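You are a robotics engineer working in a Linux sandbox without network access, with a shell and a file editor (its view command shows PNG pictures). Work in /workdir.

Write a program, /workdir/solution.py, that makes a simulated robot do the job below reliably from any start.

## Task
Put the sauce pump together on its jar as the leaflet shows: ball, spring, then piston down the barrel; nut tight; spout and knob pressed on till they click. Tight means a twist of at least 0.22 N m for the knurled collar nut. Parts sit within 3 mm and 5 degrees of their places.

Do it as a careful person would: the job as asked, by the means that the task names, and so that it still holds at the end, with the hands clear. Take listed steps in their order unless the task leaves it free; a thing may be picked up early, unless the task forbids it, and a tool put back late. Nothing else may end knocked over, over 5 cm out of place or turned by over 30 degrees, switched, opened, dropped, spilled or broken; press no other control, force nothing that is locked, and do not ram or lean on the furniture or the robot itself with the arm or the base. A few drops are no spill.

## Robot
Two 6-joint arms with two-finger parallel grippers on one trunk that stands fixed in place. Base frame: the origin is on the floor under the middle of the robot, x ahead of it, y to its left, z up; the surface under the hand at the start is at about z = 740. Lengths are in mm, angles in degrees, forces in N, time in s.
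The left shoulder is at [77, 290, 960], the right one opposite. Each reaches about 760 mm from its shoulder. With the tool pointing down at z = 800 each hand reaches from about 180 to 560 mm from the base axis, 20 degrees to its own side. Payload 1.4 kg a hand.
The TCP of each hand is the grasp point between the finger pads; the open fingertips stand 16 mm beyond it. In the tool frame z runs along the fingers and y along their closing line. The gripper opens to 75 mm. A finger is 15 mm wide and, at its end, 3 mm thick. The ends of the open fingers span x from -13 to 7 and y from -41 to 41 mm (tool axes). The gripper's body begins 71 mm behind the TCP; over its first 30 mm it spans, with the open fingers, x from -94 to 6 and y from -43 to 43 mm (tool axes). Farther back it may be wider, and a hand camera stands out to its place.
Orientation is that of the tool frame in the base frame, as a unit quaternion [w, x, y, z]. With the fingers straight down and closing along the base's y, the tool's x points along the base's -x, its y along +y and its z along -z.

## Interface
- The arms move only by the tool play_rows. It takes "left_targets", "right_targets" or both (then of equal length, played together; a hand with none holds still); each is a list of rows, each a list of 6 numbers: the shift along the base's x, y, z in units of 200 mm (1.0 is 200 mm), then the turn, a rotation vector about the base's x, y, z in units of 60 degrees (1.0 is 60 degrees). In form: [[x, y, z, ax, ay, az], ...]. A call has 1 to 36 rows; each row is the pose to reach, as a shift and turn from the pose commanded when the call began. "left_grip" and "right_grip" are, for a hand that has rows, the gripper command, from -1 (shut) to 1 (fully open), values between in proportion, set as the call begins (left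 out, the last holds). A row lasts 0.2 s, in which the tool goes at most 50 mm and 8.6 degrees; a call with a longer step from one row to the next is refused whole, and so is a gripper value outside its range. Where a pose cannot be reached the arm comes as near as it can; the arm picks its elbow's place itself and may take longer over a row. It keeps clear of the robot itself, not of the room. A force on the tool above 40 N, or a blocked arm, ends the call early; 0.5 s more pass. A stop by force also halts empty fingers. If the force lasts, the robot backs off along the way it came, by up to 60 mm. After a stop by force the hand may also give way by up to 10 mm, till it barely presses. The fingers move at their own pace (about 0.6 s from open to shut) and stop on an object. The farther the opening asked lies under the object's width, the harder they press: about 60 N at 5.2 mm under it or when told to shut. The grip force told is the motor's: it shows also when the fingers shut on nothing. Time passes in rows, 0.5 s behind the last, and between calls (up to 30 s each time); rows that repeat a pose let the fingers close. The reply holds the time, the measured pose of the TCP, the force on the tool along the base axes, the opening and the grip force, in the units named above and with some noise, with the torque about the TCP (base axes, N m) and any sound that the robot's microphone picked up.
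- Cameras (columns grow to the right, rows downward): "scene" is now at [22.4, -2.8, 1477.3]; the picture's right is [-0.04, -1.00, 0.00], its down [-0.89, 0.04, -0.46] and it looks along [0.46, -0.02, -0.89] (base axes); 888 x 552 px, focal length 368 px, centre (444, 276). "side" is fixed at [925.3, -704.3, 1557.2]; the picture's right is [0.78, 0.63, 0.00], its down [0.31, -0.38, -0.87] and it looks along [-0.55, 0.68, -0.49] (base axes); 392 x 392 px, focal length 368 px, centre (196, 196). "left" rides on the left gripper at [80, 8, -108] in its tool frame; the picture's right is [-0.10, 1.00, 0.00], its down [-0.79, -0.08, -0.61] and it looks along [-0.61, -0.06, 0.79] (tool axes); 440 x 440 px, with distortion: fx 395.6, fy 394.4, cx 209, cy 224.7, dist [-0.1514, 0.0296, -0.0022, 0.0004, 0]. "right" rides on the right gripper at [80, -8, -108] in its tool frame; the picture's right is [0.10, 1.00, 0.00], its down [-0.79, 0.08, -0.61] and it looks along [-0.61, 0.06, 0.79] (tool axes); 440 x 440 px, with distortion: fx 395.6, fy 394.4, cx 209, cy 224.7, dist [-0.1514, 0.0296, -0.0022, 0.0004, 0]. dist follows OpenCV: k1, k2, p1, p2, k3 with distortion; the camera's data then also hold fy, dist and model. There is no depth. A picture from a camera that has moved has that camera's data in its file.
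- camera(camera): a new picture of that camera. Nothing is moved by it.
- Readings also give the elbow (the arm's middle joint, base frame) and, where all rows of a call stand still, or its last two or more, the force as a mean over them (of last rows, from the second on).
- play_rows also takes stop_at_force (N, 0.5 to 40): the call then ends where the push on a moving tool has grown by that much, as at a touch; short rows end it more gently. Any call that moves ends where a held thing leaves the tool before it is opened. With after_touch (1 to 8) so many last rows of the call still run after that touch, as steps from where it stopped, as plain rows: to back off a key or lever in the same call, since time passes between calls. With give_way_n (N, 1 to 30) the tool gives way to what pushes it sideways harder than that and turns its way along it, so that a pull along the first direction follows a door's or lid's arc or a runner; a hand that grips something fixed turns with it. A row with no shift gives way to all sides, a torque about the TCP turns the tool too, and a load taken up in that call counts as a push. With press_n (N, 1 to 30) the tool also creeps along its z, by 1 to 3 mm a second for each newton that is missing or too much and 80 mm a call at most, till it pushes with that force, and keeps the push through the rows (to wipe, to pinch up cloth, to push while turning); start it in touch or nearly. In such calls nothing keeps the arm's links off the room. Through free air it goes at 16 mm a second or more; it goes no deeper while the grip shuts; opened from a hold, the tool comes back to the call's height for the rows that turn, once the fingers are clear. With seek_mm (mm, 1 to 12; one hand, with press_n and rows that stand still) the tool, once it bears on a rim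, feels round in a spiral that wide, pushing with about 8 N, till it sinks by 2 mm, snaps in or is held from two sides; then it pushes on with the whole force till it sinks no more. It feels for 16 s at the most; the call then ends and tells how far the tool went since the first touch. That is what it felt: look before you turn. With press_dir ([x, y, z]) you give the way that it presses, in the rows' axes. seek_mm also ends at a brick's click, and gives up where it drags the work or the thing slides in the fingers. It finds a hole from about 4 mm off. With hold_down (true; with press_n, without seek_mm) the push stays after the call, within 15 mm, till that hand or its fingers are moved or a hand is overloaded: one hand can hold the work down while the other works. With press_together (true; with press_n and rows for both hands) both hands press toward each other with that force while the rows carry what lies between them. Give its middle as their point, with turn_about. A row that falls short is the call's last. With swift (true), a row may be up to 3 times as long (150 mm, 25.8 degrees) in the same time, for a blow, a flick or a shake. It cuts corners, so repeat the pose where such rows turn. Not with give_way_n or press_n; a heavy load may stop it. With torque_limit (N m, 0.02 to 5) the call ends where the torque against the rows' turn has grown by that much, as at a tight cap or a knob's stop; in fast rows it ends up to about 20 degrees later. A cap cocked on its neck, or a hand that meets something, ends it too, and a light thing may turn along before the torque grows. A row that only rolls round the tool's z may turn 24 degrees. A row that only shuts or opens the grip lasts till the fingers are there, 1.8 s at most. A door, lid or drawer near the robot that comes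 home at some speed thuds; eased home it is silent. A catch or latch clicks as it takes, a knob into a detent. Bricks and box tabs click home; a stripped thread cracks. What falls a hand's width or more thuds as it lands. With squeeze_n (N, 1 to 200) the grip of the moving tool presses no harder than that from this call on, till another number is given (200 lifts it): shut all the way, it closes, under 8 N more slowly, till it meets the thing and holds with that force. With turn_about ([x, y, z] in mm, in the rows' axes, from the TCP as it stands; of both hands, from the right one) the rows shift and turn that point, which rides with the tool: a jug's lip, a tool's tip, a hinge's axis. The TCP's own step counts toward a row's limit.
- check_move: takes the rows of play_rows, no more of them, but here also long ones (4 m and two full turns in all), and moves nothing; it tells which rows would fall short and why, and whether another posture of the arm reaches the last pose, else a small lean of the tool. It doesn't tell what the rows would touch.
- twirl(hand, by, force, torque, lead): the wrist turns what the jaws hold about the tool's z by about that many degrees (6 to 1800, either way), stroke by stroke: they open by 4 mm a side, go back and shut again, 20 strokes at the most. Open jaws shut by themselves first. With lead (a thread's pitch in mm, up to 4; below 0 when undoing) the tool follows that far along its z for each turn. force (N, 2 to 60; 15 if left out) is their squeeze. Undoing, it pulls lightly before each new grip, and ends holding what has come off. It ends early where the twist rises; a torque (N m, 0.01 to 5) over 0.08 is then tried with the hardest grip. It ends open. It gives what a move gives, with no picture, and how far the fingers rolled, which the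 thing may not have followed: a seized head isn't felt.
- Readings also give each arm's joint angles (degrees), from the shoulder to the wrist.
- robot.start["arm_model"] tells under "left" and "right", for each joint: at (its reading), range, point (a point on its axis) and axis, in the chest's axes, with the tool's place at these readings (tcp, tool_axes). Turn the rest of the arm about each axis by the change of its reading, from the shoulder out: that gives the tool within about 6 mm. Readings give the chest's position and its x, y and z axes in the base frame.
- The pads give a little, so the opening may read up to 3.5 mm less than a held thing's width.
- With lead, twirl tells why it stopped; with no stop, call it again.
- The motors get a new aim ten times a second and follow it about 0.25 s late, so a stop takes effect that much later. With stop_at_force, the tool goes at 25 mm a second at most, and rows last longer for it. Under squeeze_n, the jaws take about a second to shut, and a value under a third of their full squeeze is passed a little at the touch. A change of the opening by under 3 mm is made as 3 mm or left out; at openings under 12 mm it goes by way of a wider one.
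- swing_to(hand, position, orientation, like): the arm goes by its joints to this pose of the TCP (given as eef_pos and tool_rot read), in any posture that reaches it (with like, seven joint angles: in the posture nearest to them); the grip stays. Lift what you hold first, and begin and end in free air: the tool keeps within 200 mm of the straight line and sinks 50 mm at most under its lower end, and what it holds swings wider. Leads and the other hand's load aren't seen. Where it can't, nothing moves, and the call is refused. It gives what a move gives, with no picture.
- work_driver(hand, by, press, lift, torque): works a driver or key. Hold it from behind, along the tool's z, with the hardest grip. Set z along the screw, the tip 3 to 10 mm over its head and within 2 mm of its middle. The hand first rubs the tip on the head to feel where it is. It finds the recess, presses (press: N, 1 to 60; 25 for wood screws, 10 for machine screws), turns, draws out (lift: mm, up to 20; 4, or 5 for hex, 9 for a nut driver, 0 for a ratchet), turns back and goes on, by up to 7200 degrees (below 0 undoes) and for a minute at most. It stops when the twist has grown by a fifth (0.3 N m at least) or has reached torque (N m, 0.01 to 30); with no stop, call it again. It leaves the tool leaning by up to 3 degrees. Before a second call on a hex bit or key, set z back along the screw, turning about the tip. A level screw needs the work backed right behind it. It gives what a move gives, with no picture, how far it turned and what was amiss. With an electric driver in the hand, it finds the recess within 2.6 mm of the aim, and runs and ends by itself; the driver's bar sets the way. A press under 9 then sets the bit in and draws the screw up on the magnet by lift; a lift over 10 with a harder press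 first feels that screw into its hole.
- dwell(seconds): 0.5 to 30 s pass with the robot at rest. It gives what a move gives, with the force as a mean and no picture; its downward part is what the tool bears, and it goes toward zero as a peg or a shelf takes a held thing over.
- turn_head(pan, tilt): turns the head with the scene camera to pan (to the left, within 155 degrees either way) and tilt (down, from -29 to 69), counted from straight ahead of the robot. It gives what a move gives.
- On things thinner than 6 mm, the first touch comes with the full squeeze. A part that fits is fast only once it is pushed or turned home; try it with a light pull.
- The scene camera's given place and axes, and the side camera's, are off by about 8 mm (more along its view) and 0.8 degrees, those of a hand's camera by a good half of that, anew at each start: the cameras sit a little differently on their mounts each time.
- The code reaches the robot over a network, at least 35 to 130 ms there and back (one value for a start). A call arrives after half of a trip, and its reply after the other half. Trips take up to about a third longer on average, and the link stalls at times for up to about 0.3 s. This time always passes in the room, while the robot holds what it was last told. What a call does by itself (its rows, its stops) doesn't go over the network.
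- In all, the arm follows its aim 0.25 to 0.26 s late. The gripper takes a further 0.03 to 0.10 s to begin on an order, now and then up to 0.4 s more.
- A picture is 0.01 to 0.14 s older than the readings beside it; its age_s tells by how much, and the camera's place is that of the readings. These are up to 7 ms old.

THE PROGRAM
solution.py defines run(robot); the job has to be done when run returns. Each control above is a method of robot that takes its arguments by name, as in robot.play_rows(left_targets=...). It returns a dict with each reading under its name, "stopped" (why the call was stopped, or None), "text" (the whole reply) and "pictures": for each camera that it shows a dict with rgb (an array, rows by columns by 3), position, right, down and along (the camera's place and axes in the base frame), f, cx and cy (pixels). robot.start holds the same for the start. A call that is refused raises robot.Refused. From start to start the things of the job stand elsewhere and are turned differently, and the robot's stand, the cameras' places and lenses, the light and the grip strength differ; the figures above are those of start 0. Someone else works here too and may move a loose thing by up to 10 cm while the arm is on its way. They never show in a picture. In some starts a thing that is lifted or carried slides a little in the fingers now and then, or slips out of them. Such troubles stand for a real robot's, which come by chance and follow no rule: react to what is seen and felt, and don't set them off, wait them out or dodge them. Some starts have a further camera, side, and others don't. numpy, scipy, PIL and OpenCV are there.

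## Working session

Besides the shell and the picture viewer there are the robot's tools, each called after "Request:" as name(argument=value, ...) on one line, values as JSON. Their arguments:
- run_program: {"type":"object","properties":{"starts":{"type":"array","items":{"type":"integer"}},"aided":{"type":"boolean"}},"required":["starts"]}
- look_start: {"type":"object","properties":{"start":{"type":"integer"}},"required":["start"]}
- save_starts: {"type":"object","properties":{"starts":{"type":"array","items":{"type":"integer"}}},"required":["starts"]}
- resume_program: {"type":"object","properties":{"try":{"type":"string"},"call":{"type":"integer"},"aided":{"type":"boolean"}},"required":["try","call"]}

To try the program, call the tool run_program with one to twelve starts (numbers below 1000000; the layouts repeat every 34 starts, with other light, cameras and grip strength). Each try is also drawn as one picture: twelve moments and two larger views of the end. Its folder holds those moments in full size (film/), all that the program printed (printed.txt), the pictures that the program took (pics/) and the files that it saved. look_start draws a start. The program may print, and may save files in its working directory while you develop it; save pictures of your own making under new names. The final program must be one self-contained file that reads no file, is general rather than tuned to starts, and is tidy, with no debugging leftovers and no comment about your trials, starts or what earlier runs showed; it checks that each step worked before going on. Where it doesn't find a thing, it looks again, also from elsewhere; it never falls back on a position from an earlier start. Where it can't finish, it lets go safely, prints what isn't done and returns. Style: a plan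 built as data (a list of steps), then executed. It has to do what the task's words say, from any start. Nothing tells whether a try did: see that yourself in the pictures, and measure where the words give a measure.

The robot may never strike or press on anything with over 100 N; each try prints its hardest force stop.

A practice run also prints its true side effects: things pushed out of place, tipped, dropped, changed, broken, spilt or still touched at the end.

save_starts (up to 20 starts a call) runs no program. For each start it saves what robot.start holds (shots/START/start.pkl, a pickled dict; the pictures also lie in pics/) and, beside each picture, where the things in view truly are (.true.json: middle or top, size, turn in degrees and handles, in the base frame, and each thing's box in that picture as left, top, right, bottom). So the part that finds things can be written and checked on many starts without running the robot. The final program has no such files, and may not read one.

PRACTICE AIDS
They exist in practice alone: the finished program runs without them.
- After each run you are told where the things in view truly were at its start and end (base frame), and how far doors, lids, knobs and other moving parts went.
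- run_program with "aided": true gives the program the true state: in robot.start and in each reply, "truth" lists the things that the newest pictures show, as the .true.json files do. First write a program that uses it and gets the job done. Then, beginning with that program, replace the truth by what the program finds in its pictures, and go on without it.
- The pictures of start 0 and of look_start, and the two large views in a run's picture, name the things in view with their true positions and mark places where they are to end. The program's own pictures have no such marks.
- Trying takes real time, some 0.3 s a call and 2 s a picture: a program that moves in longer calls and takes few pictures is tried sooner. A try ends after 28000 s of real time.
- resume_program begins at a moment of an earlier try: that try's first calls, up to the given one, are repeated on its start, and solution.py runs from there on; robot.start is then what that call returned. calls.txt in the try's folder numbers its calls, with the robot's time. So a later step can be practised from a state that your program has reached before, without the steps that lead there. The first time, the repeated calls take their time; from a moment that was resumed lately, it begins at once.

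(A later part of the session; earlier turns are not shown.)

```bash
cd /workdir && cat src/i_grasp.py
```

```text
# ---------------------------------------------------------------- grasps

@dataclass(frozen=True)
class Hold:
    """Where the pads may bear on a part (heights in its frame), and how hard."""
    width: float
    low: float
    high: float
    squeeze: float
    cost: float = 0.0
    inset: float = 0.0  # how much farther than usual from the pads' edges it has to sit

    @property
    def opening(self):
        return min(self.width + 22, OPEN)


HOLDS = {
    "lid": [Hold(42.6, 14, 32, 60)],
    "barrel": [Hold(42, 100, 110, 45), Hold(32, 55, 85, 40, 2.0)],
    "ball": [Hold(15, 7.5, 7.5, 10)],
    "spring": [Hold(23, 42, 64, 18)],
    "piston": [Hold(12, 60, 84, 45)],
    "bush": [Hold(21, 12, 23, 40), Hold(41, 6.5, 11.2, 30, 1.0)],
    "nut": [Hold(55.8, 6, 31, 40)],
    "spout": [Hold(26, 10, 30, 60), Hold(9.6, 30.5, 39, 60, 0.8)],
    "knob": [Hold(35.8, 1, 14.5, 60)],
}
# Long parts that have tipped over are taken from the side.
SIDE_HOLDS = {
    "barrel": [Hold(42, 100, 110, 60), Hold(32, 72, 96, 50), Hold(32, 40, 64, 40), Hold(32, 8, 32, 50, 0.5)],
    "spring": [Hold(23, 40, 64, 18), Hold(23, 0, 24, 18)],
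    "piston": [Hold(12, 58, 82, 50), Hold(12, 34, 58, 50), Hold(23.6, 1.5, 14, 50, 0.3)],
}
TURNING_HOLD = Hold(55.8, 6, 31, 20, inset=3.5)
LEANS = (0, 10, 20, 28, 35, 42, 52, 64, 76, 88, -15, -30, -45, -58, -72, -88)
SIDE_LEANS = (46, 52, 58, 66, 76, 88, 102, 114, 122, 128, 134)
FINGERTIP = np.array([(5.2, 0, 16), (-9, 0, 16)])
# The edges of a finger's pad in the tool frame: x * a + z * b stays under c.
PAD_EDGES = np.array([(0, 1, 16), (1, 0, 5.2), (-0.79, 0.61, 16.9), (0, -1, 14)])
SPINS = np.arange(0.0, 360, 12)
LONGEST_STROKE = 150.0
STOP_COST = 2.5
APPROACH = np.array([0.0, 12, 26, 40])


@dataclass(frozen=True)
class Grasp:
    hold: Hold
    T: np.ndarray  # the tool's pose in the part's frame
    cost: float
    hand: str = None


@dataclass(frozen=True)
class Seat:
    """Where a part is to be put, in the frame of its holder."""
    holder: str
    T: np.ndarray
    mouth: float = 0.0        # how far above its seat the part first meets it
    spins: tuple = None       # the turns about its axis that will do; None for any
    least_drop: float = 0.0   # how far above its seat the fingers have to let go
    guide: str = None         # the thing whose tip it meets first, if that is not its holder
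    facing: str = None        # the thing whose x axis it has to point along


def bearing(hold, T):
    """Heights along a hold, and how well each lies on the pads of tools at T (part's frame)."""
    heights = np.linspace(hold.low, hold.high, 25)
    on_pad = carry(inverse(T), np.outer(heights, UP))
    inside = np.min(PAD_EDGES[:, 2] - on_pad[..., ::2] @ PAD_EDGES[:, :2].T, -1)
    return heights, ramp(inside - hold.inset, 0.5, 4.5)


def rated(name, hold, T, cost):
    """The grasp with the cost of a short bearing added, as a list that is empty if it will not do."""
    length = max(hold.high - hold.low, 8)
    firmness = bearing(hold, T)[1].mean() * length
    own = cloud_clearance(gripper_clouds(hold.width + 4), T[None], [(SHAPES[name], pose(), 0.0)])
    if firmness < 3.5 or own[0] < 1.4:
        return []
    return [Grasp(hold, T, hold.cost + cost + 11 / min(firmness, 14) - 11 / min(length, 14))]


@functools.lru_cache(None)
def grasps(name, *holds):
    """For each lean of the tool some grasps, from shallow to firm, cheapest first."""
    found = []
    spots = np.array(list(itertools.product(np.arange(-12, 6.0), [0], np.arange(-2, 24.0))))
    for hold, lean in itertools.product(holds or HOLDS[name], LEANS):
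        R = about(1, -float(lean)) @ DOWN
        T = pose(R, (hold.low + hold.high) / 2 * UP - spots @ R.T)
        firmness = bearing(hold, T)[1].mean(1) * max(hold.high - hold.low, 8)
        order = np.argsort(-carry(T, FINGERTIP)[..., 2].min(1) - 0.3 * firmness)
        for i in {order[np.argmax(firmness[order] >= level)] for level in (3.5, 5, 7, 10, 14)}:
            found += rated(name, hold, T[i], (lean / 35) ** 2 + 0.5 * (lean < 0))
    return sorted(found, key=lambda grasp: grasp.cost)


@functools.lru_cache(None)
def side_grasps(name):
    """Grasps whose fingertips pass the part's axis by little, so as to clear what it lies on."""
    found = []
    for hold, lean, side, depth in itertools.product(SIDE_HOLDS[name], SIDE_LEANS, (1, -1), (4.5, 6.0, 8.5)):
        R = about(1, -float(side * lean)) @ DOWN
        T = pose(R, [side * (depth - np.max(side * FINGERTIP @ R[0])), 0, 0])
        heights, weights = bearing(Hold(0, -40, 40, 0), T)
        T = shifted(T, ((hold.low + hold.high) / 2 - heights @ weights / weights.sum()) * UP)
        found += rated(name, hold, T, 1 + ((lean - 90) / 60) ** 2)
    return sorted(found, key=lambda grasp: grasp.cost)


def tipped(name, T):
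    return name in LYING and 35 < tilt_of(T) < 145


def spun(T, spins, G):
    return T @ pose(about(2, np.asarray(spins, float))) @ G


class Planner:
    """Chooses the hand and the grasp with which a part can be both taken and put."""

    def __init__(self, space):
        self.space, self.belief = space, space.belief
        self.memo = {}

    def seat_pose(self, seat):
        T = self.belief.frame(seat.holder) @ seat.T
        if seat.facing:
            T = T @ pose(about(2, heading(self.belief.where(seat.facing)[:3, 0] @ T[:3, :3])))
        return T

    def reach_cost(self, hand, tools, heights):
        """Grows as the joints near their ends and as the wrist twists."""
        motors, rooms = zip(*[self.belief.motors_for(hand, shifted(tools, h * UP)) for h in heights])
        lowest = carry(tools, np.vstack(gripper_pieces(20)))[..., 2].min(1) + min(heights)
        room = np.where(lowest > TABLE_Z - 3, np.min(rooms, 0), 0)
        twist = np.abs(motors[0][:, 4:]) @ [1 / 120, 1 / 300]
        return np.where(room > 2, np.maximum(14 - room, 0) ** 2 / 70 + twist, np.inf)

    def clearances(self, hand, tools, heights, gap, obstacles):
        clouds = gripper_clouds(gap)
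        return np.min([self.space.clearance(hand, self.belief.motors_for(hand, shifted(tools, h * UP))[0],
                                            clouds, obstacles) for h in heights], 0)

    def pick_costs(self, name, T, hand, hold, tools):
        cost, own = self.reach_cost(hand, tools, APPROACH[[0, -1]]), [(SHAPES[name], T, 0.0)]
        some = np.flatnonzero(cost < np.inf)
        if len(some) and SHAPES[name].turns:
            cost[some[cloud_clearance(gripper_clouds(hold.width + 4), tools[some], own) < 1.3]] = np.inf
            some = np.flatnonzero(cost < np.inf)
        if len(some):
            gaps = self.clearances(hand, tools[some], APPROACH[:3], hold.opening,
                                   self.space.obstacles(without=(name,)) + own)
            cost[some] += np.where(gaps > 1.2, np.maximum(5 - gaps, 0) ** 2 / 12, np.inf)
        return cost

    def put_costs(self, name, hand, hold, tools, seat):
        """Costs, and the heights above the seat at which the fingers have to let go."""
        cost = self.reach_cost(hand, tools, (seat.least_drop, seat.mouth + 14))
        obstacles = self.space.obstacles(without=(name,))
        drops = np.full(len(tools), np.inf)
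        for drop in seat.least_drop + np.array([0.0, 1.5, 3, 5, 8, 12]):
            some = np.flatnonzero((cost < np.inf) & (drops == np.inf))
            for spare in (0, 12):
                if len(some):
                    some = some[self.clearances(hand, tools[some], [drop], hold.width + spare, obstacles) > 1]
            drops[some] = drop
        return cost + (drops - seat.least_drop) / 3, drops

    def best_put(self, name, grasp, seat):
        """(cost, turn about the seat's axis, height at which to let go) for a grasp."""
        spins = SPINS if seat.spins is None else np.array(seat.spins, float)
        tools = spun(self.seat_pose(seat), spins, grasp.T)
        cost, drops = self.put_costs(name, grasp.hand, grasp.hold, tools, seat)
        return cost.min(), spins[cost.argmin()], drops[cost.argmin()]

    def remembered(self, key, work):
        if key not in self.memo:
            self.memo[key] = work()
        return self.memo[key]

    def best_turn(self, name, T, grasp, hand, seat, limit):
        """The grasp turned about the part's axis in the best way, if that costs less than limit."""
        hold, spins = grasp.hold, SPINS + (heading(T[2, :3]) if tilt_of(T) > 8 else 0.0)
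        cost = grasp.cost + self.remembered((id(grasp), hand, T.tobytes()), lambda: self.pick_costs(
            name, T, hand, hold, spun(T, spins, grasp.T)))
        spins, cost = spins[cost < limit], cost[cost < limit]
        if len(spins) == 0:
            return None
        if seat.spins is None:
            cost = cost + self.remembered((id(grasp), hand, seat.holder, seat.T.tobytes()),
                                          lambda: self.best_put(name, replace(grasp, hand=hand), seat)[0])
        else:
            tools = [spun(self.seat_pose(seat), spins + spin, grasp.T) for spin in seat.spins]
            cost = cost + np.min([self.put_costs(name, hand, hold, t, seat)[0] for t in tools], 0)
        best = cost.argmin()
        return Grasp(hold, spun(pose(), spins[best], grasp.T), cost[best], hand) if cost[best] < limit else None

    def choose(self, name, T, seat, limit):
        """The best grasp for taking a part from the pose T to a seat, or None."""
        best = None
        for grasp, hand in itertools.product(side_grasps(name) if tipped(name, T) else grasps(name), BASES):
            if grasp.cost + 0.2 >= limit:
                break
            turned = self.best_turn(name, T, grasp, hand, seat, limit)
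            if turned:
                best, limit = turned, turned.cost
        return best

    def free_spots(self, name, count):
        """Places on the board with room round them, best those that suit the arms at both ends."""
        grid = itertools.product(np.arange(-120, 121, 20), np.arange(-380, 381, 20), [0])
        spots = carry(self.belief.where("board"), list(grid))
        room = np.min([shape.distance(carry(inverse(X), spots + z * UP))
                       for shape, X, _ in self.space.obstacles(without=(name, "board"))[1:] for z in (10, 60)], 0)
        room = np.minimum(room, spots[:, 0] - 190) - SHAPES[name].radius
        ends = [self.belief.where(thing)[:3, 3] for thing in (name, "jar")]
        bases = [min(BASES.values(), key=lambda base: norm(base - end)) for end in ends]
        cost = sum(np.square((norm((spots - base)[:, :2]) - 370) / 70) for base in bases)
        cost = np.where(room > 12, cost + np.square(np.maximum(75 - room, 0) / 25), np.inf)
        chosen = []
        while len(chosen) < count and cost.min() < np.inf:
            chosen.append(spots[cost.argmin()])
            cost[norm(spots - chosen[-1]) < 70] = np.inf
        return chosen

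    def stopovers(self, name, lying):
        """Poses in which a part may be set down on its way: upright, then perhaps lying."""
        spots = self.remembered(name, lambda: self.free_spots(name, 4))
        for spot in spots:
            for yaw in np.arange(0.0, 360 / SHAPES[name].turns, 60) if SHAPES[name].turns else [0.0]:
                yield Seat(None, pose(about(2, yaw), spot), spins=(0,) if SHAPES[name].turns else None)
        for spot, yaw in itertools.product(spots[:3], (180, 225, 135, 270, 90, 315, 45, 0)) if lying else ():
            R = about(2, float(yaw)) @ about(1, LYING[name])
            middle, low = R @ SHAPES[name].middle, R[2] @ SHAPES[name].lowest(R)
            yield Seat(None, pose(R, spot - [middle[0], middle[1], low - 0.3]))

    def best_way(self, name, T, seat, limit, stops):
        """(cost, first grasp, where that puts the part) with at most so many stopovers, or None."""
        direct = self.choose(name, T, seat, min(limit, 16.0))
        best, limit = ((direct.cost, direct, seat), direct.cost) if direct else (None, limit)
        for stop in self.stopovers(name, stops > 1 and tipped(name, T)) if stops else ():
            if limit < STOP_COST + 1.5 + 3.5 * tipped(name, stop.T):
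                break
            first = self.choose(name, T, stop, limit - STOP_COST - 0.5)
            rest = first and self.best_way(name, stop.T, seat, limit - first.cost - STOP_COST,
                                           int(tipped(name, stop.T)))
            if rest:
                best = first.cost + STOP_COST + rest[0], first, stop
                limit = best[0] - 1
        return best

    def next_move(self, name, seat):
        """(grasp, seat) for a part's next move: to its seat if that goes well, else to a stopover."""
        self.memo, T = {}, self.belief.where(name)
        best = self.best_way(name, T, seat, 36.0, 2 * (name != "ball"))
        if name == "spring" and tipped(name, T):
            T = T @ pose(about(0, 180.0), 2 * SHAPES[name].middle)
            other_end = self.best_way(name, T, seat, best[0] if best else 36.0, 2)
            if other_end:
                best = other_end
                self.belief.place(name, T, np.zeros((6, 6)), like=name)
        if best is None:
            raise Failed(f"no grasp takes the {name} to its place")
        return best[1:]

    def next_stop(self, name, grasp, seat, planned):
        """For a part that is held: where it was to go if it can be put there, else a stopover."""
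        self.memo, held = {}, replace(grasp, T=inverse(self.belief.value[name]))
        if planned and self.best_put(name, held, planned)[0] < np.inf:
            return planned
        stops = [stop for stop in self.stopovers(name, name in LYING)
                 if self.best_put(name, held, stop)[0] < np.inf]
        if not stops:
            raise Failed(f"the {name} cannot be put down as it is held")
        return next((stop for stop in stops[:8] if seat and self.choose(name, stop.T, seat, 16.0)), stops[0])

    def strokes(self, name, sinks):
        """(grasp, turns about its axis) with the longest way through which a hand can turn a part."""
        T, step = pose(p=self.belief.where(name)[:3, 3]), 6.0
        spins, best = np.arange(0, 360, step), (0, None, None)
        obstacles = self.space.obstacles(without=(name,))
        for grasp, hand in itertools.product(grasps(name, TURNING_HOLD), BASES):
            if LONGEST_STROKE - 25 * grasp.cost <= best[0]:
                break
            tools = spun(T, spins, grasp.T)
            free = self.reach_cost(hand, tools, (-sinks, 0, 20)) < 2.2
            if free.any():
                free[free] = self.clearances(hand, tools[free], (-sinks, 0), OPEN, obstacles) > 1.5
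            for run in np.split(np.arange(2 * len(spins)), np.flatnonzero(~np.tile(free, 2))):
                spare = max(0, len(run) - 2 - int(LONGEST_STROKE / step)) // 2
                run = run[1 + spare:len(run) - spare]
                worth = step * (len(run) - 1) - 25 * grasp.cost
                if len(run) > 5 and (best[1] is None or worth > best[0]):
                    best = worth, replace(grasp, hand=hand), step * run[::-1]
        if best[1] is None:
            raise Failed(f"no hand can turn the {name}")
        return best[1:]
```

```bash
cd /workdir && cat src/j_hands.py
```

```text
# ---------------------------------------------------------------- handling

HIDDEN = ("ball", "spring")  # these cannot be seen once they are in place
PRESS_FORCES = (6, 10, 14, 18, 23, 28, 34)
WATCHES = ((0.0, 32), (35.0, 45), (-35.0, 20))  # turn and pitch of the watching camera
PITCH = 3.0   # of the nut's thread
TIGHT = 0.42  # N m read at the hand; friction in the wrist is part of that


class Hands:
    """Takes parts, and keeps track of the one that is held."""

    def __init__(self, robot):
        self.rig = Rig(robot)
        self.belief, self.space = self.rig.belief, Space(self.rig)
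        self.eyes, self.planner = Eyes(self.rig, self.space), Planner(self.space)
        self.scout = Scout(self.eyes)
        self.held, self.grasp = None, None
        self.watches = dict.fromkeys(PARTS, 0)
        self.missed = {}  # where a part was believed to be when the hand's camera did not show it

    def grips(self, hand, hold):
        return -4.5 < self.rig.gap(hand) - hold.width < 3.5

    def check_still_there(self, name, hand):
        """Fails if the hand's camera should show the part and does not, unless that was so before."""
        fits, place = self.eyes.look(hand), self.scout.middle(name)
        if name in fits and not fits[name].accepted and norm(place - self.missed.get(name, 0)) > 4:
            self.missed[name] = place
            self.eyes.sure.discard(name)
            raise Failed(f"the {name} is not where it was")

    def pick(self, name, grasp, lift):
        rig, belief, hand, hold = self.rig, self.belief, grasp.hand, grasp.hold

        def tool_at(height):
            return shifted(belief.where(name) @ grasp.T, height * UP)

        self.space.reach(hand, [tool_at(APPROACH[-1]), tool_at(0)])
        rig.set_gap(hand, hold.opening, 200)
        belief.loosen(name, spread_of(0.8, 0, 0, 1.0 if SHAPES[name].turns else 0))
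        self.check_still_there(name, hand)
        rig.go(hand, rig.line(hand, tool_at(16)), 20)
        self.check_still_there(name, hand)
        rig.settle(hand, tool_at(0), 0.8)
        note("at grasp", name, difference(belief.tool(hand), tool_at(0)))
        rig.set_gap(hand, 0, hold.squeeze)
        note("gap", rig.gap(hand), rig.squeeze(hand))
        if not self.grips(hand, hold):
            self.eyes.sure.discard(name)
            raise Failed(f"the fingers did not close on the {name}")
        tool, middle = belief.tool(hand), (hold.low + hold.high) / 2 * UP
        T = inverse(tool) @ belief.where(name)
        R = turn_onto(T[:3, 2], unit(T[:3, 2] * [1, 0, 1])) @ T[:3, :3]
        belief.put(name, pose(R, place_of(T, middle) * [1, 0, 1] - R @ middle),
                   np.diag(np.square([0.5, 0.2, 0.5, 0.5, 0.5, 0.5])), hand)
        self.held, self.grasp = name, grasp
        rig.rise(hand, lift)
        self.look_at_load([hand], 0.7)

    def loosen_grip(self, amount):
        """Allows for the held part having slid and swung between the pads."""
        T, hold = self.belief.value[self.held], self.grasp.hold
        lever = moved_to(place_of(T, (hold.low + hold.high) / 2 * UP), T[:3, 3])
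        slide = lever @ np.diag(np.square([1.0, 0.08, 1.0, 0.2, 2.2, 0.2])) @ lever.T
        spin = np.r_[0, 0, 0, T[:3, 2]] * (1.2 if SHAPES[self.held].turns else 0.1)
        self.belief.loosen(self.held, amount ** 2 * (slide + np.outer(spin, spin)))

    def follow_load(self, picture):
        """Matches the held part; it counts as having slid only if that explains the picture far better."""
        name, before = self.held, self.belief.P.copy()
        stayed = self.eyes.agreement(picture, name)
        self.loosen_grip(4)
        slid = self.eyes.agreement(picture, name)
        if slid < max(0.7, stayed + (0.2 if name == "spring" else 0.08)):
            self.belief.P = before
        note("load", picture.camera, stayed, slid)
        self.eyes.track(picture, [name], 0.6)

    def look_at_load(self, cameras, slack):
        """Measures how the part sits in the hand, and lists what else was seen."""
        name, seen = self.held, set()
        if not self.grips(self.grasp.hand, self.grasp.hold):
            raise Failed(f"the {name} has slipped out")
        self.loosen_grip(slack)
        for camera in cameras:
            seen.update(thing for thing, fit in self.eyes.look(camera, without=name).items() if fit.accepted)
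            if name != "ball":
                self.follow_load(self.eyes.picture)
        note("in hand", difference(self.belief.value[name], inverse(self.grasp.T)), self.rig.gap(self.grasp.hand))
        return seen

    def let_go(self, hand, gap, holder=None):
        """Opens the fingers; a part that they held is taken to stay about where it is."""
        name, self.held = self.held, None
        self.belief.place(name, self.belief.where(name), spread_of(1, 2.5, 1.5, 1.5), like=name, holder=holder)
        self.rig.set_gap(hand, gap, 200)

    def free_hands(self):
        """After a mishap: an empty hand opens, and both go up into free air."""
        if self.held and not self.grips(self.grasp.hand, self.grasp.hold):
            name = self.held
            self.let_go(self.grasp.hand, self.grasp.hold.opening)
            self.eyes.sure.discard(name)
        for hand in BASES:
            if not self.space.load(hand):
                self.rig.set_gap(hand, self.rig.opening[hand], 200)
            for _ in range(4):
                clouds = gripper_clouds(self.rig.gap(hand)) + self.space.load(hand)
                if self.space.clearance(hand, self.belief.links[hand][None], clouds, self.space.obstacles(hand)) > 10:
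                    break
                self.rig.rise(hand, 30)


class Fitting:
    """The held part on its way into a seat."""

    def __init__(self, hands, seat):
        self.hands, self.seat = hands, seat
        self.rig, self.belief, self.planner = hands.rig, hands.belief, hands.planner
        self.name, self.hand, self.hold = hands.held, hands.grasp.hand, hands.grasp.hold
        held = replace(hands.grasp, T=inverse(self.belief.value[self.name]))
        _, self.spin, self.drop = self.planner.best_put(self.name, held, seat)
        self.cameras = [self.hand]

    def tool_at(self, height):
        """The tool's pose that holds the part so high over its seat."""
        seat = self.seat
        T = self.planner.seat_pose(seat) @ pose(p=height * seat.T[2, :3])
        if seat.guide:
            tip = place_of(self.belief.where(seat.guide), SHAPES[seat.guide].points[:, 2].max() * UP)
            aside = place_of(inverse(T), tip) * [1, 1, 0]
            T = T @ pose(p=aside * ramp(height, 0.1 * seat.mouth, 0.8 * seat.mouth))
        return spun(T, self.spin, inverse(self.belief.value[self.name]))

    def in_seat(self):
        """The part's pose as seen from its seat."""
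        return inverse(self.planner.seat_pose(self.seat)) @ self.belief.where(self.name)

    def height(self):
        return self.in_seat()[:3, 3] @ self.seat.T[2, :3]

    def off(self):
        X = self.in_seat()
        return np.r_[X[:3, 3], X[:2, 2] / RAD, heading(X[:3, 0])]

    def motors_at(self, height):
        return self.belief.motors_for(self.hand, self.tool_at(height))[0]

    def shoulder_stroke(self, depth):
        """The turn of the shoulder that lowers the part by depth; the other joints stay stuck."""
        reach = norm((self.planner.seat_pose(self.seat)[:3, 3] - BASES[self.hand])[:2]) - SHOULDER[0]
        return np.array([0, depth / reach / RAD, 0, 0, 0, 0])

    def watch(self):
        """Brings the other hand's camera to see the seat from the side, each time in another way."""
        belief, other, eyes = self.belief, OTHER[self.hand], self.hands.eyes
        tools = np.array([self.tool_at(self.seat.mouth + 28), self.tool_at(self.drop)])
        point = place_of(self.planner.seat_pose(self.seat), (self.seat.mouth + 8) * UP)
        turn, pitch = WATCHES[self.hands.watches[self.name] % len(WATCHES)]
        self.hands.watches[self.name] += 1
        sight = about(2, turn) @ tools[0, :3, :3] @ belief.value[self.hand][:3, 2]
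        goals = eyes.viewpoints(other, point, 170, 330, 40, list(belief.motors_for(self.hand, tools)[0]), sight, pitch)
        self.cameras = [self.hand, other if self.hands.space.travel_to_any(other, goals) else "scene"]

    def approach(self):
        mouth = self.seat.mouth
        over = mouth + (28 if self.belief.motors_for(self.hand, self.tool_at(mouth + 28))[1] > 3 else 14)
        self.hands.space.reach(self.hand, [self.tool_at(over), self.tool_at(self.drop)])
        if self.seat.holder:
            self.watch()
        self.look(0.5)

    def look(self, slack):
        """Measures part and seat anew, and fails if the jar is not where it was."""
        seen = self.hands.look_at_load(self.cameras, slack)
        stack = {"jar", "lid", self.seat.holder, self.seat.guide} - {self.name}
        if self.seat.holder and not stack & seen and not self.hands.eyes.sees(self.hands.eyes.look("scene"), "jar"):
            self.hands.eyes.sure.discard("jar")
            raise Failed("the jar is not where it was")

    def align(self):
        """Brings the part, by eye, to just over the mouth."""
        belief, hand = self.belief, self.hand
        for rounds in range(4):
            aim = belief.arm_at(hand, self.motors_at(self.seat.mouth) - self.shoulder_stroke(5))[2]
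            miss = difference(belief.where(self.name), aim @ belief.value[self.name])
            note("miss", miss)
            if rounds and norm(miss[:2]) < 0.55 + 0.2 * rounds and abs(miss[2]) < 2 and norm(miss[3:]) < 2.5:
                return
            self.rig.settle(hand, aim, 0.5, belief.value[self.name][:3, 3])
            self.look(0.15)

    def sinks_to(self, height, wiggles):
        """Whether the part gets down to this height, if need be with wiggling under a light push."""
        for size in wiggles:
            if self.height() > height:
                point = self.belief.where(self.name)[:3, 3]
                motors = self.rig.pushing(self.hand, self.rig.commanded(self.hand), point, 1.0)
                self.rig.play(self.hand, self.rig.shake(motors, size))
                note("wiggle", self.off(), self.rig.force(self.hand))
        return self.height() <= height

    def enter(self):
        """Lowers the part through the mouth; tells whether it went in."""
        way = self.seat.mouth - self.drop
        aim, stroke = self.rig.commanded(self.hand), self.shoulder_stroke(5 + min(way + 3, 11))
        self.rig.play(self.hand, [aim + share * stroke for share in (0.2, 0.4, 0.6, 0.8, 1, 1)])
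        note("entry", self.off(), self.rig.force(self.hand), "drop", self.drop)
        return self.sinks_to(self.seat.mouth - min(3.0, way - 3), (0.5, 0.9))

    def lower(self, spare):
        """Goes on down to where the fingers let go; tells whether the part gets there."""
        if self.height() > self.drop + 1:
            self.rig.go(self.hand, self.rig.line(self.hand, self.tool_at(self.drop - 2)), 8)
            note("down", self.off(), self.rig.force(self.hand))
        return self.sinks_to(self.drop + spare, (0.4, 0.7, 0.9))

    def insert(self, spare=2.5):
        self.approach()
        for _ in range(3):
            self.align()
            if self.enter() and self.lower(spare):
                return
            self.rig.go(self.hand, self.rig.line(self.hand, self.tool_at(self.seat.mouth + 14)), 10)
            self.belief.loosen(self.seat.guide or self.seat.holder, spread_of(1.2, 0.3, 0.5, 0.3))
            self.watch()
            self.look(2.0)
        raise Failed(f"the {self.name} did not go into its place")

    def press_till_click(self, heard_before):
        """Presses the part down harder and harder; tells whether it has clicked home."""
        rig, hand = self.rig, self.hand
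        rest, point = self.motors_at(self.height()), self.belief.where(self.name)[:3, 3] + 12 * UP

        def clicked():
            return any("snap" in sound or "click" in sound for sound in rig.sounds[heard_before:])

        for force in PRESS_FORCES:
            if not clicked():
                rig.go(hand, [rig.pushing(hand, rest, point, force)], 10, hold=2)
                note("press", force, self.off(), rig.force(hand))
        rig.go(hand, [self.motors_at(0.5) if clicked() else rest], 10, hold=2)
        note("pressed", self.off(), rig.force(hand))
        return clicked()

    def set_down(self):
        """Stands or lays the part on the board."""
        self.approach()
        self.rig.settle(self.hand, self.tool_at(self.drop + 5), 1.0)
        self.look(0.5)
        self.rig.go(self.hand, self.rig.line(self.hand, self.tool_at(self.drop - 2)), 4)
        note("set down", self.off(), self.rig.force(self.hand))
        self.sinks_to(self.drop + 2, (0.3,))

    def release(self):
        """Lets go and draws back; the part is expected in its seat."""
        seat, belief = self.seat, self.belief
        X = pose(about(2, heading(self.in_seat()[:3, 0])))
        self.hands.let_go(self.hand, min(self.hold.width + 13, OPEN))
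        belief.place(self.name, self.planner.seat_pose(seat) @ X, spread_of(1, 2, 1.2, 2), seat.holder, seat.holder)
        self.rig.rise(self.hand, 24)

    def verify(self):
        """Fails unless a camera shows the part in its seat."""
        name, eyes, scout = self.name, self.hands.eyes, self.hands.scout
        seen = [eyes.sees(eyes.look(camera), name) for camera in self.cameras]
        for pitch in (35, 50):
            if not any(seen):
                self.belief.loosen(name, spread_of(2, 5, 5, 4))
                eyes.sure.discard(name)
                picture = scout.look_at(scout.middle(name), 190, 330, 40, pitch=pitch,
                                        apart=self.belief.where(eyes.picture.camera)[:3, 2])
                seen.append(picture is not None and eyes.sees(eyes.track(picture, [name], 0.62), name))
        if not any(seen):
            raise Failed(f"the {name} is not to be seen in its place")
        eyes.sure.add(name)
        X = self.in_seat()
        note("seated", name, self.off())
        if norm(X[:2, 3]) > 3 or abs(X[2, 3]) > 2.8 or tilt_of(X) > 5:
            raise Failed(f"the {name} does not sit in its place")
        H = self.belief.relative(name, self.seat.holder)[1][:5]
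        self.belief.insist(H, np.r_[-X[:3, 3], rotvec(turn_onto(X[:3, 2], UP))[:2]], [0.5, 0.5, 0.6, 0.8, 0.8])


class Screwing:
    """A nut being turned down its thread. The light grip slips before the thread can strip."""

    def __init__(self, hands, name, seat):
        self.hands, self.name, self.seat = hands, name, seat
        self.rig, self.belief, self.planner = hands.rig, hands.belief, hands.planner
        self.grasp, self.spins = self.planner.strokes(name, max(self.height(), 0))
        self.hand, self.span = self.grasp.hand, self.spins[0] - self.spins[-1]
        self.at, self.squeeze = len(self.spins) // 2, self.grasp.hold.squeeze
        note("== strokes", self.hand, "lean", angle_between(self.grasp.T[:3, 2], -UP), self.span, "height", self.height())

    def height(self):
        return (inverse(self.planner.seat_pose(self.seat)) @ self.belief.where(self.name))[2, 3]

    def tools(self, sinking):
        """The tool's poses along a stroke that begins at the nut's present height."""
        heights = np.maximum(self.height() - sinking * (self.spins[0] - self.spins) / 360 * PITCH, 0)
        centre = self.planner.seat_pose(self.seat)[:3, 3]
        return shifted(spun(pose(p=centre), self.spins, self.grasp.T), np.outer(heights - 0.5, UP))

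    def approach(self):
        self.hands.space.park(OTHER[self.hand])
        self.rig.set_gap(self.hand, OPEN, 200)
        self.hands.space.reach(self.hand, [shifted(self.tools(False)[self.at], 14 * UP)])
        self.hands.eyes.look(self.hand)

    def stroke(self):
        """Takes the nut and turns it as far as the wrist goes; gives the greatest twist felt."""
        rig, belief, hand = self.rig, self.belief, self.hand
        back = belief.motors_for(hand, self.tools(False)[self.at::-1])[0]
        rig.settle(hand, self.tools(False)[0], 1.5, by_way_of=back)
        rig.set_gap(hand, 0, self.squeeze)
        if not self.hands.grips(hand, self.grasp.hold):
            raise Failed(f"the fingers did not close on the {self.name}")
        path, twists, self.at = belief.motors_for(hand, self.tools(True))[0], [0.0], 0
        free = np.sum(self.spins[0] - self.spins < (self.height() - 0.55) / PITCH * 360)
        while self.at < len(path) - 1 and twists[-1] < TIGHT and np.sum(np.array(twists) > 0.2) < 3:
            end = max(self.at + 1, free - 1)
            rig.go(hand, path[self.at + 1:end + 1])
            twists.append(rig.twist(hand))
            self.at = end
        note("stroke", self.height(), np.array(twists) * 100, rig.gap(hand), rig.squeeze(hand), rig.force(hand))
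        twist = max(twists)
        if twist > 0.2 or rig.squeeze(hand) < 11:
            self.squeeze = min(self.squeeze + 4, 36)
        rig.set_gap(hand, OPEN, 200)
        sunk = np.clip((self.spins[0] - self.spins[self.at]) / 360 * PITCH, 0, max(self.height(), 0))
        belief.value[self.name] = shifted(belief.value[self.name], -sunk * UP)
        belief.loosen(self.name, spread_of(0.1, 0.5, 0.3, 0))
        self.hands.eyes.look(hand)
        return twist
```

```bash
cd /workdir && cat src/k_job.py dev/hooks.py dev/plan.py dev/ed.py
```

```text
# ---------------------------------------------------------------- the job

ATTEMPTS = 7


@dataclass(frozen=True)
class Step:
    text: str
    action: object
    part: str = None
    seat: Seat = None


class Job(Hands):
    """The actions that the plan's steps name. Each may be called again after it has failed."""

    def __init__(self, robot):
        super().__init__(robot)
        self.fitted = {}

    def find_parts(self, step):
        if "jar" in self.eyes.sure and abs(self.scout.label) > 0.1:
            self.scout.review(PARTS)
        else:
            self.scout.survey()

    def fetch(self, name, seat):
        """Gets a part into a hand that can put it into its seat, setting it down between if need be."""
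        for _ in range(5):
            stop = seat
            self.scout.review([part for part in PARTS if part not in self.fitted and not self.held])
            if self.held is None:
                grasp, stop = self.planner.next_move(name, seat)
                note("==", name, grasp.hand, grasp.cost, "lean", angle_between(grasp.T[:3, 2], -UP), "w", grasp.hold.width, "to", stop.holder)
                X = inverse(self.planner.seat_pose(seat)) @ self.belief.where(name)
                inside = norm(X[:2, 3]) < 20 and X[2, 3] > -10
                self.pick(name, grasp, max(APPROACH[-1], inside * (seat.mouth + 14 - X[2, 3])))
            stop = self.planner.next_stop(name, self.grasp, seat, stop)
            if stop is seat:
                for part in self.fitted:
                    self.belief.loosen(part, spread_of(0.25, 0.05, 0.3, 0.2))
                return Fitting(self, seat)
            self.put_aside(stop)
        raise Failed(f"the {name} cannot be taken in a way that suits its place")

    def put_aside(self, stop):
        fitting = Fitting(self, stop)
        fitting.set_down()
        fitting.release()
        self.scout.recheck(fitting.name, fitting.hand)

    def put_in(self, step):
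        fitting = self.fetch(step.part, step.seat)
        fitting.insert()
        fitting.release()
        if step.part in HIDDEN:
            self.scout.lose(step.part)
        else:
            fitting.verify()
        self.fitted[step.part] = step.seat

    def press_on(self, step):
        fitting = self.fetch(step.part, step.seat)
        heard_before = len(self.rig.sounds)
        fitting.insert(spare=4.5)
        if not fitting.press_till_click(heard_before):
            raise Failed(f"the {step.part} did not click")
        fitting.release()
        self.fitted[step.part] = step.seat
        try:
            fitting.verify()
        except Failed as why:
            print(f"the {step.part} has clicked, though {why}")
            self.eyes.sure.add(step.part)

    def screw_tight(self, step):
        screwing = Screwing(self, step.part, step.seat)
        screwing.approach()
        for _ in range(int(1700 / screwing.span) + 2):
            if screwing.stroke() > TIGHT:
                break
        else:
            raise Failed(f"the {step.part} did not come tight")
        self.rig.rise(screwing.hand, 24)
        note("tight", screwing.height())
        if screwing.height() > 2.5:
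            raise Failed(f"the {step.part} has jammed before its end")
        self.fitted[step.part] = step.seat

    def clear_hands(self, step):
        for hand in BASES:
            self.space.park(hand)

    def give_up(self):
        """Puts down what is held, if that can be done, and takes the hands away."""
        for action in (self.free_hands, self.put_down_anywhere, lambda: self.clear_hands(None)):
            try:
                action()
            except Failed as why:
                print(f"while stopping: {why}")

    def put_down_anywhere(self):
        if self.held:
            self.put_aside(self.planner.next_stop(self.held, self.grasp, None, None))


def seat(holder, z, mouth=0.0, **details):
    return Seat(holder, pose(p=z * UP), mouth, **details)


PLAN = [
    Step("find the parts", Job.find_parts),
    Step("lay the lid on the jar", Job.put_in, "lid", seat("jar", 112, 8, spins=(0, 180))),
    Step("hang the barrel in the lid", Job.put_in, "barrel", seat("lid", -68, 100)),
    Step("put the ball down the barrel", Job.put_in, "ball", seat("barrel", 3.5, 106.5, least_drop=104)),
    Step("put the spring down the barrel", Job.put_in, "spring", seat("barrel", 24, 86, least_drop=44)),
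    Step("put the piston down the barrel", Job.put_in, "piston", seat("barrel", 88, 22)),
    Step("slide the bush down the rod", Job.put_in, "bush", seat("barrel", 103.8, 71, guide="piston")),
    Step("set the nut on the lid's neck", Job.put_in, "nut", seat("lid", 29.5, 77.5, guide="piston")),
    Step("screw the nut tight", Job.screw_tight, "nut", seat("lid", 20.5)),
    Step("press the spout on, over the label", Job.press_on, "spout",
         seat("piston", 70, 17, spins=(0,), facing="jar")),
    Step("press the knob on", Job.press_on, "knob", seat("spout", 30, 9)),
    Step("take the hands away", Job.clear_hands),
]


def carry_out(job, step):
    """Tries a step until it works; tells whether it did."""
    for attempt in range(ATTEMPTS):
        try:
            if attempt:
                job.free_hands()
            step.action(job, step)
            return True
        except Failed as why:
            print(f"{step.text}: {why}")
    return False


def run(robot):
    job = Job(robot)
    for number, step in enumerate(PLAN):
        if not carry_out(job, step):
            job.give_up()
            print("not done: " + "; ".join(left.text for left in PLAN[number:]))
            return
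    print("The pump is together.")

# ---- dev hooks
import time,pickle,traceback
np.set_printoptions(precision=1,suppress=True,linewidth=200)
SH={'sauce pump jar':'jar','pump lid':'lid','pump barrel':'barrel','steel valve ball':'ball','pump spring':'spring','pump piston':'piston','yellow guide bush':'bush','knurled collar nut':'nut','pump spout':'spout','brown pump knob':'knob','green pump board':'board','sauce pump leaflet':'leaflet'}
LOG=open('log.txt','w'); TRUTH={}; NPIC=[0]; NCALL=[0]; T0=time.time(); STEP0=[0]; LIMIT=170
def note(*a):
    _print('[%d]'%NCALL[0],*[round(float(x),2) if isinstance(x,(float,np.floating)) else x for x in a],file=LOG,flush=True)
_print=print
def print(*a,**k):
    note('PRINT',*a); _print(*a,**k)
class Spy:
    def __init__(s,robot): s.r=robot; s.start=robot.start; s.Refused=robot.Refused; s.see(robot.start)
    def see(s,r):
        for t in r.get('truth') or []: TRUTH[SH.get(t['name'],t['name'])]=t
    def __getattr__(s,n):
        def f(**k):
            if NCALL[0]-STEP0[0]>LIMIT: raise RuntimeError('watchdog')
            NCALL[0]+=1; r=getattr(s.r,n)(**k); s.see(r)
            if n=='check_move' and 'fall short' in r['text']: note('CHECK',r['text'][:160].replace('\n',' '))
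            if n not in('camera','check_move','turn_head'):
                if r.get('stopped') or n!='play_rows' or 'out of reach' in r['text'] or 'sound' in r['text'] or 'hear' in r['text']:
                    note('REPLY',n,r.get('stopped'),' | '.join(l for l in r['text'].split('\n') if not l.startswith(('left_','right_','chest','head','time_s','stops so','left joints','right joints')))[:300])
            return r
        return f
PEND=[None]
def flush():
    if PEND[0] is None: return
    im,name,txt=PEND[0]; PEND[0]=None
    if 'scene' not in name: im=np.ascontiguousarray(im[::-1,::-1])
    cv2.imwrite(name,im[...,::-1],[cv2.IMWRITE_JPEG_QUALITY,80])
_shoot=Eyes.shoot
def shoot(s,camera):
    flush(); NPIC[0]+=1; PEND[0]=None; pic=_shoot(s,camera)
    im=cv2.resize((255*(pic.rgb/255)**.75).astype(np.uint8),None,fx=2,fy=2,interpolation=cv2.INTER_CUBIC)
    m=cv2.resize((pic.clear<9e3).astype(np.uint8),None,fx=2,fy=2,interpolation=cv2.INTER_NEAREST); im[(m>0)&(cv2.erode(m,np.ones((3,3)))==0)]=(0,255,255)
    PEND[0]=(im,'o%03d_%s.jpg'%(NPIC[0],camera),[]); return pic
Eyes.shoot=shoot
_track=Eyes.track
def track(s,pic,names,*a,**k):
    fits=_track(s,pic,names,*a,**k); b=s.belief
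    if a and a[0]>1: return fits
    if fits: note('pic',NPIC[0],pic.camera,' '.join('%s%s %.2f/%.0f'%('' if f.accepted else '!',n,f.matched,f.surprise) for n,f in fits.items()))
    for n,f in fits.items():
        v=View(pic,SHAPES[n],b.relative(n,pic.camera)[0],s.hiders(n,pic.camera))
        if len(v.rows)==0 or PEND[0] is None: continue
        P_,uv,_=v.lines(v.T)
        for u in uv[pic.shows(uv,P_[:,2])]: cv2.circle(PEND[0][0],tuple(np.rint((u+.5)*2-.5).astype(int).tolist()),1,(255,0,255) if f.accepted else (255,0,0),-1)
    return fits
Eyes.track=track
def tell(b,names):
    for n in names:
        if n in TRUTH and n in b.value: t=TRUTH[n]; T=b.where(n); note('TRUTH',n,t['centre'],t['foot_top_z'],'yaw',t['yaw'],'tilt',t.get('tilt'),'belief',place_of(T,SHAPES[n].middle),T[2,3],heading(T[:3,0])+90,tilt_of(T))
def checkpoint(job,k):
    rig=job.rig; r,pic=rig.robot,job.eyes.picture; rig.robot=job.eyes.picture=None
    rig.reply={a:v for a,v in rig.reply.items() if a not in('pictures','truth')}
    D=lambda o,skip:{a:v for a,v in o.__dict__.items() if a not in skip}
    links=('rig','belief','space','eyes','planner','scout','finder','robot')
    S={a:D(o,links) for a,o in dict(job=job,rig=rig,belief=job.belief,eyes=job.eyes,scout=job.scout,space=job.space).items()}
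    S['job']={**S['job'],'fitted':list(job.fitted),'held':None,'grasp':None}
    pickle.dump((k,NPIC[0],S),open('cp%02d_%d.pkl'%(k,NCALL[0]),'wb')); rig.robot=r; job.eyes.picture=pic
def restore(robot,f):
    NCALL[0]=int(f.split('_')[-1][:-4]); spy=Spy(robot); spy.start=pickle.load(open('/workdir/shots/%d/start.pkl'%(int(f.split('start')[1].split('/')[0])%34),'rb'))
    job=Job(spy); k,NPIC[0],S=pickle.load(open(f,'rb'))
    for a,o in dict(job=job,rig=job.rig,belief=job.belief,eyes=job.eyes,scout=job.scout,space=job.space).items(): o.__dict__.update(S[a])
    job.fitted={s.part:s.seat for s in PLAN[:k] if s.part}
    return job,k
RESUME=None; UNTIL=UNTIL2=99
def run(robot):
    res=RESUME and robot.start['time_s']>3
    job,k=restore(robot,RESUME) if res else (Job(Spy(robot)),0)
    try:
        for number,step in enumerate(PLAN):
            if number<k or number>=(UNTIL2 if res else UNTIL): continue
            STEP0[0]=NCALL[0]; note('#### STEP',number,step.text,'t',job.rig.reply['time_s'],'real',round(time.time()-T0))
            if not carry_out(job,step):
                job.give_up(); print('not done: from',step.text); return
            tell(job.belief,[step.part] if step.part else PARTS if number==0 else [])
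            checkpoint(job,number+1)
        print('The pump is together.' if number<UNTIL or res else 'stopped early')
    except Exception:
        note('CRASH',traceback.format_exc()[-900:]); _print('CRASH')
    finally: flush(); note('END t',job.rig.reply['time_s'],'real',round(time.time()-T0))
# plan only the tipped parts of surveyed layouts: plan.py starts...
exec(open('/workdir/dev/lib.py').read())
import os
def note(*a): pass
class U(pickle.Unpickler):
    def find_class(s,m,n):
        try: return super().find_class(m,n)
        except Exception: return globals()[n]
def load(s,f=None):
    f=f or sorted(glob.glob(f'/workdir/runs/*_start{s}/cp01_*.pkl'))[-1]; S=U(open(f,'rb')).load()[2]
    job=Job(type('R',(),{'start':pickle.load(open(f'/workdir/shots/{s%34}/start.pkl','rb'))})); job.belief.__dict__.update(S['belief']); return job
if __name__=='__main__':
  for s in map(int,sys.argv[1:]):
    job=load(s); b=job.belief
    for st in PLAN[1:]:
        n=st.part
        if not n or st.action is Job.screw_tight: continue
        if n in LYING and abs(tilt_of(b.where(n))-90)<20: job.scout.lay_flat(n)
        if tilt_of(b.where(n))>8:
            t=time.time(); out='S%d %s %s tilt %.0f dir %.0f:'%(s,n,job.scout.middle(n).round(),tilt_of(b.where(n)),heading(b.where(n)[:3,2]))
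            for k in range(4):
                try: g,stop=job.planner.next_move(n,st.seat)
                except Failed as e: out+=' FAIL'; break
                tool=b.where(n)@g.T
                out+=' | %s %.1f lean %.0f s%.0f vert %.0f -> %s'%(g.hand[0],g.cost,angle_between(g.T[:3,2],-UP)*(1 if g.T[2,0]<=1e-6 else -1),(g.hold.low+g.hold.high)/2,angle_between(tool[:3,2],-UP),stop.holder or ('lie%.0f'%heading(stop.T[:3,2]) if tilt_of(stop.T)>30 else 'stand')+str(stop.T[:2,3].round()))
                if stop.holder: break
                b.place(n,stop.T,np.eye(6))
            print(out,'%.0fs'%(time.time()-t),flush=True)
        b.place(n,job.planner.seat_pose(st.seat),np.eye(6),st.seat.holder,st.seat.holder)
import sys
def rep(f,a,b,n=1):
    p='/workdir/'+f; s=open(p).read()
    assert s.count(a)>=1,(f,a[:60])
    assert n==0 or s.count(a)==n,(f,a[:60],s.count(a))
    open(p,'w').write(s.replace(a,b))
def between(f,a,b,new):
    p='/workdir/'+f; s=open(p).read(); i=s.index(a); j=s.index(b,i) if b else len(s)
    open(p,'w').write(s[:i]+new+s[j:])
```

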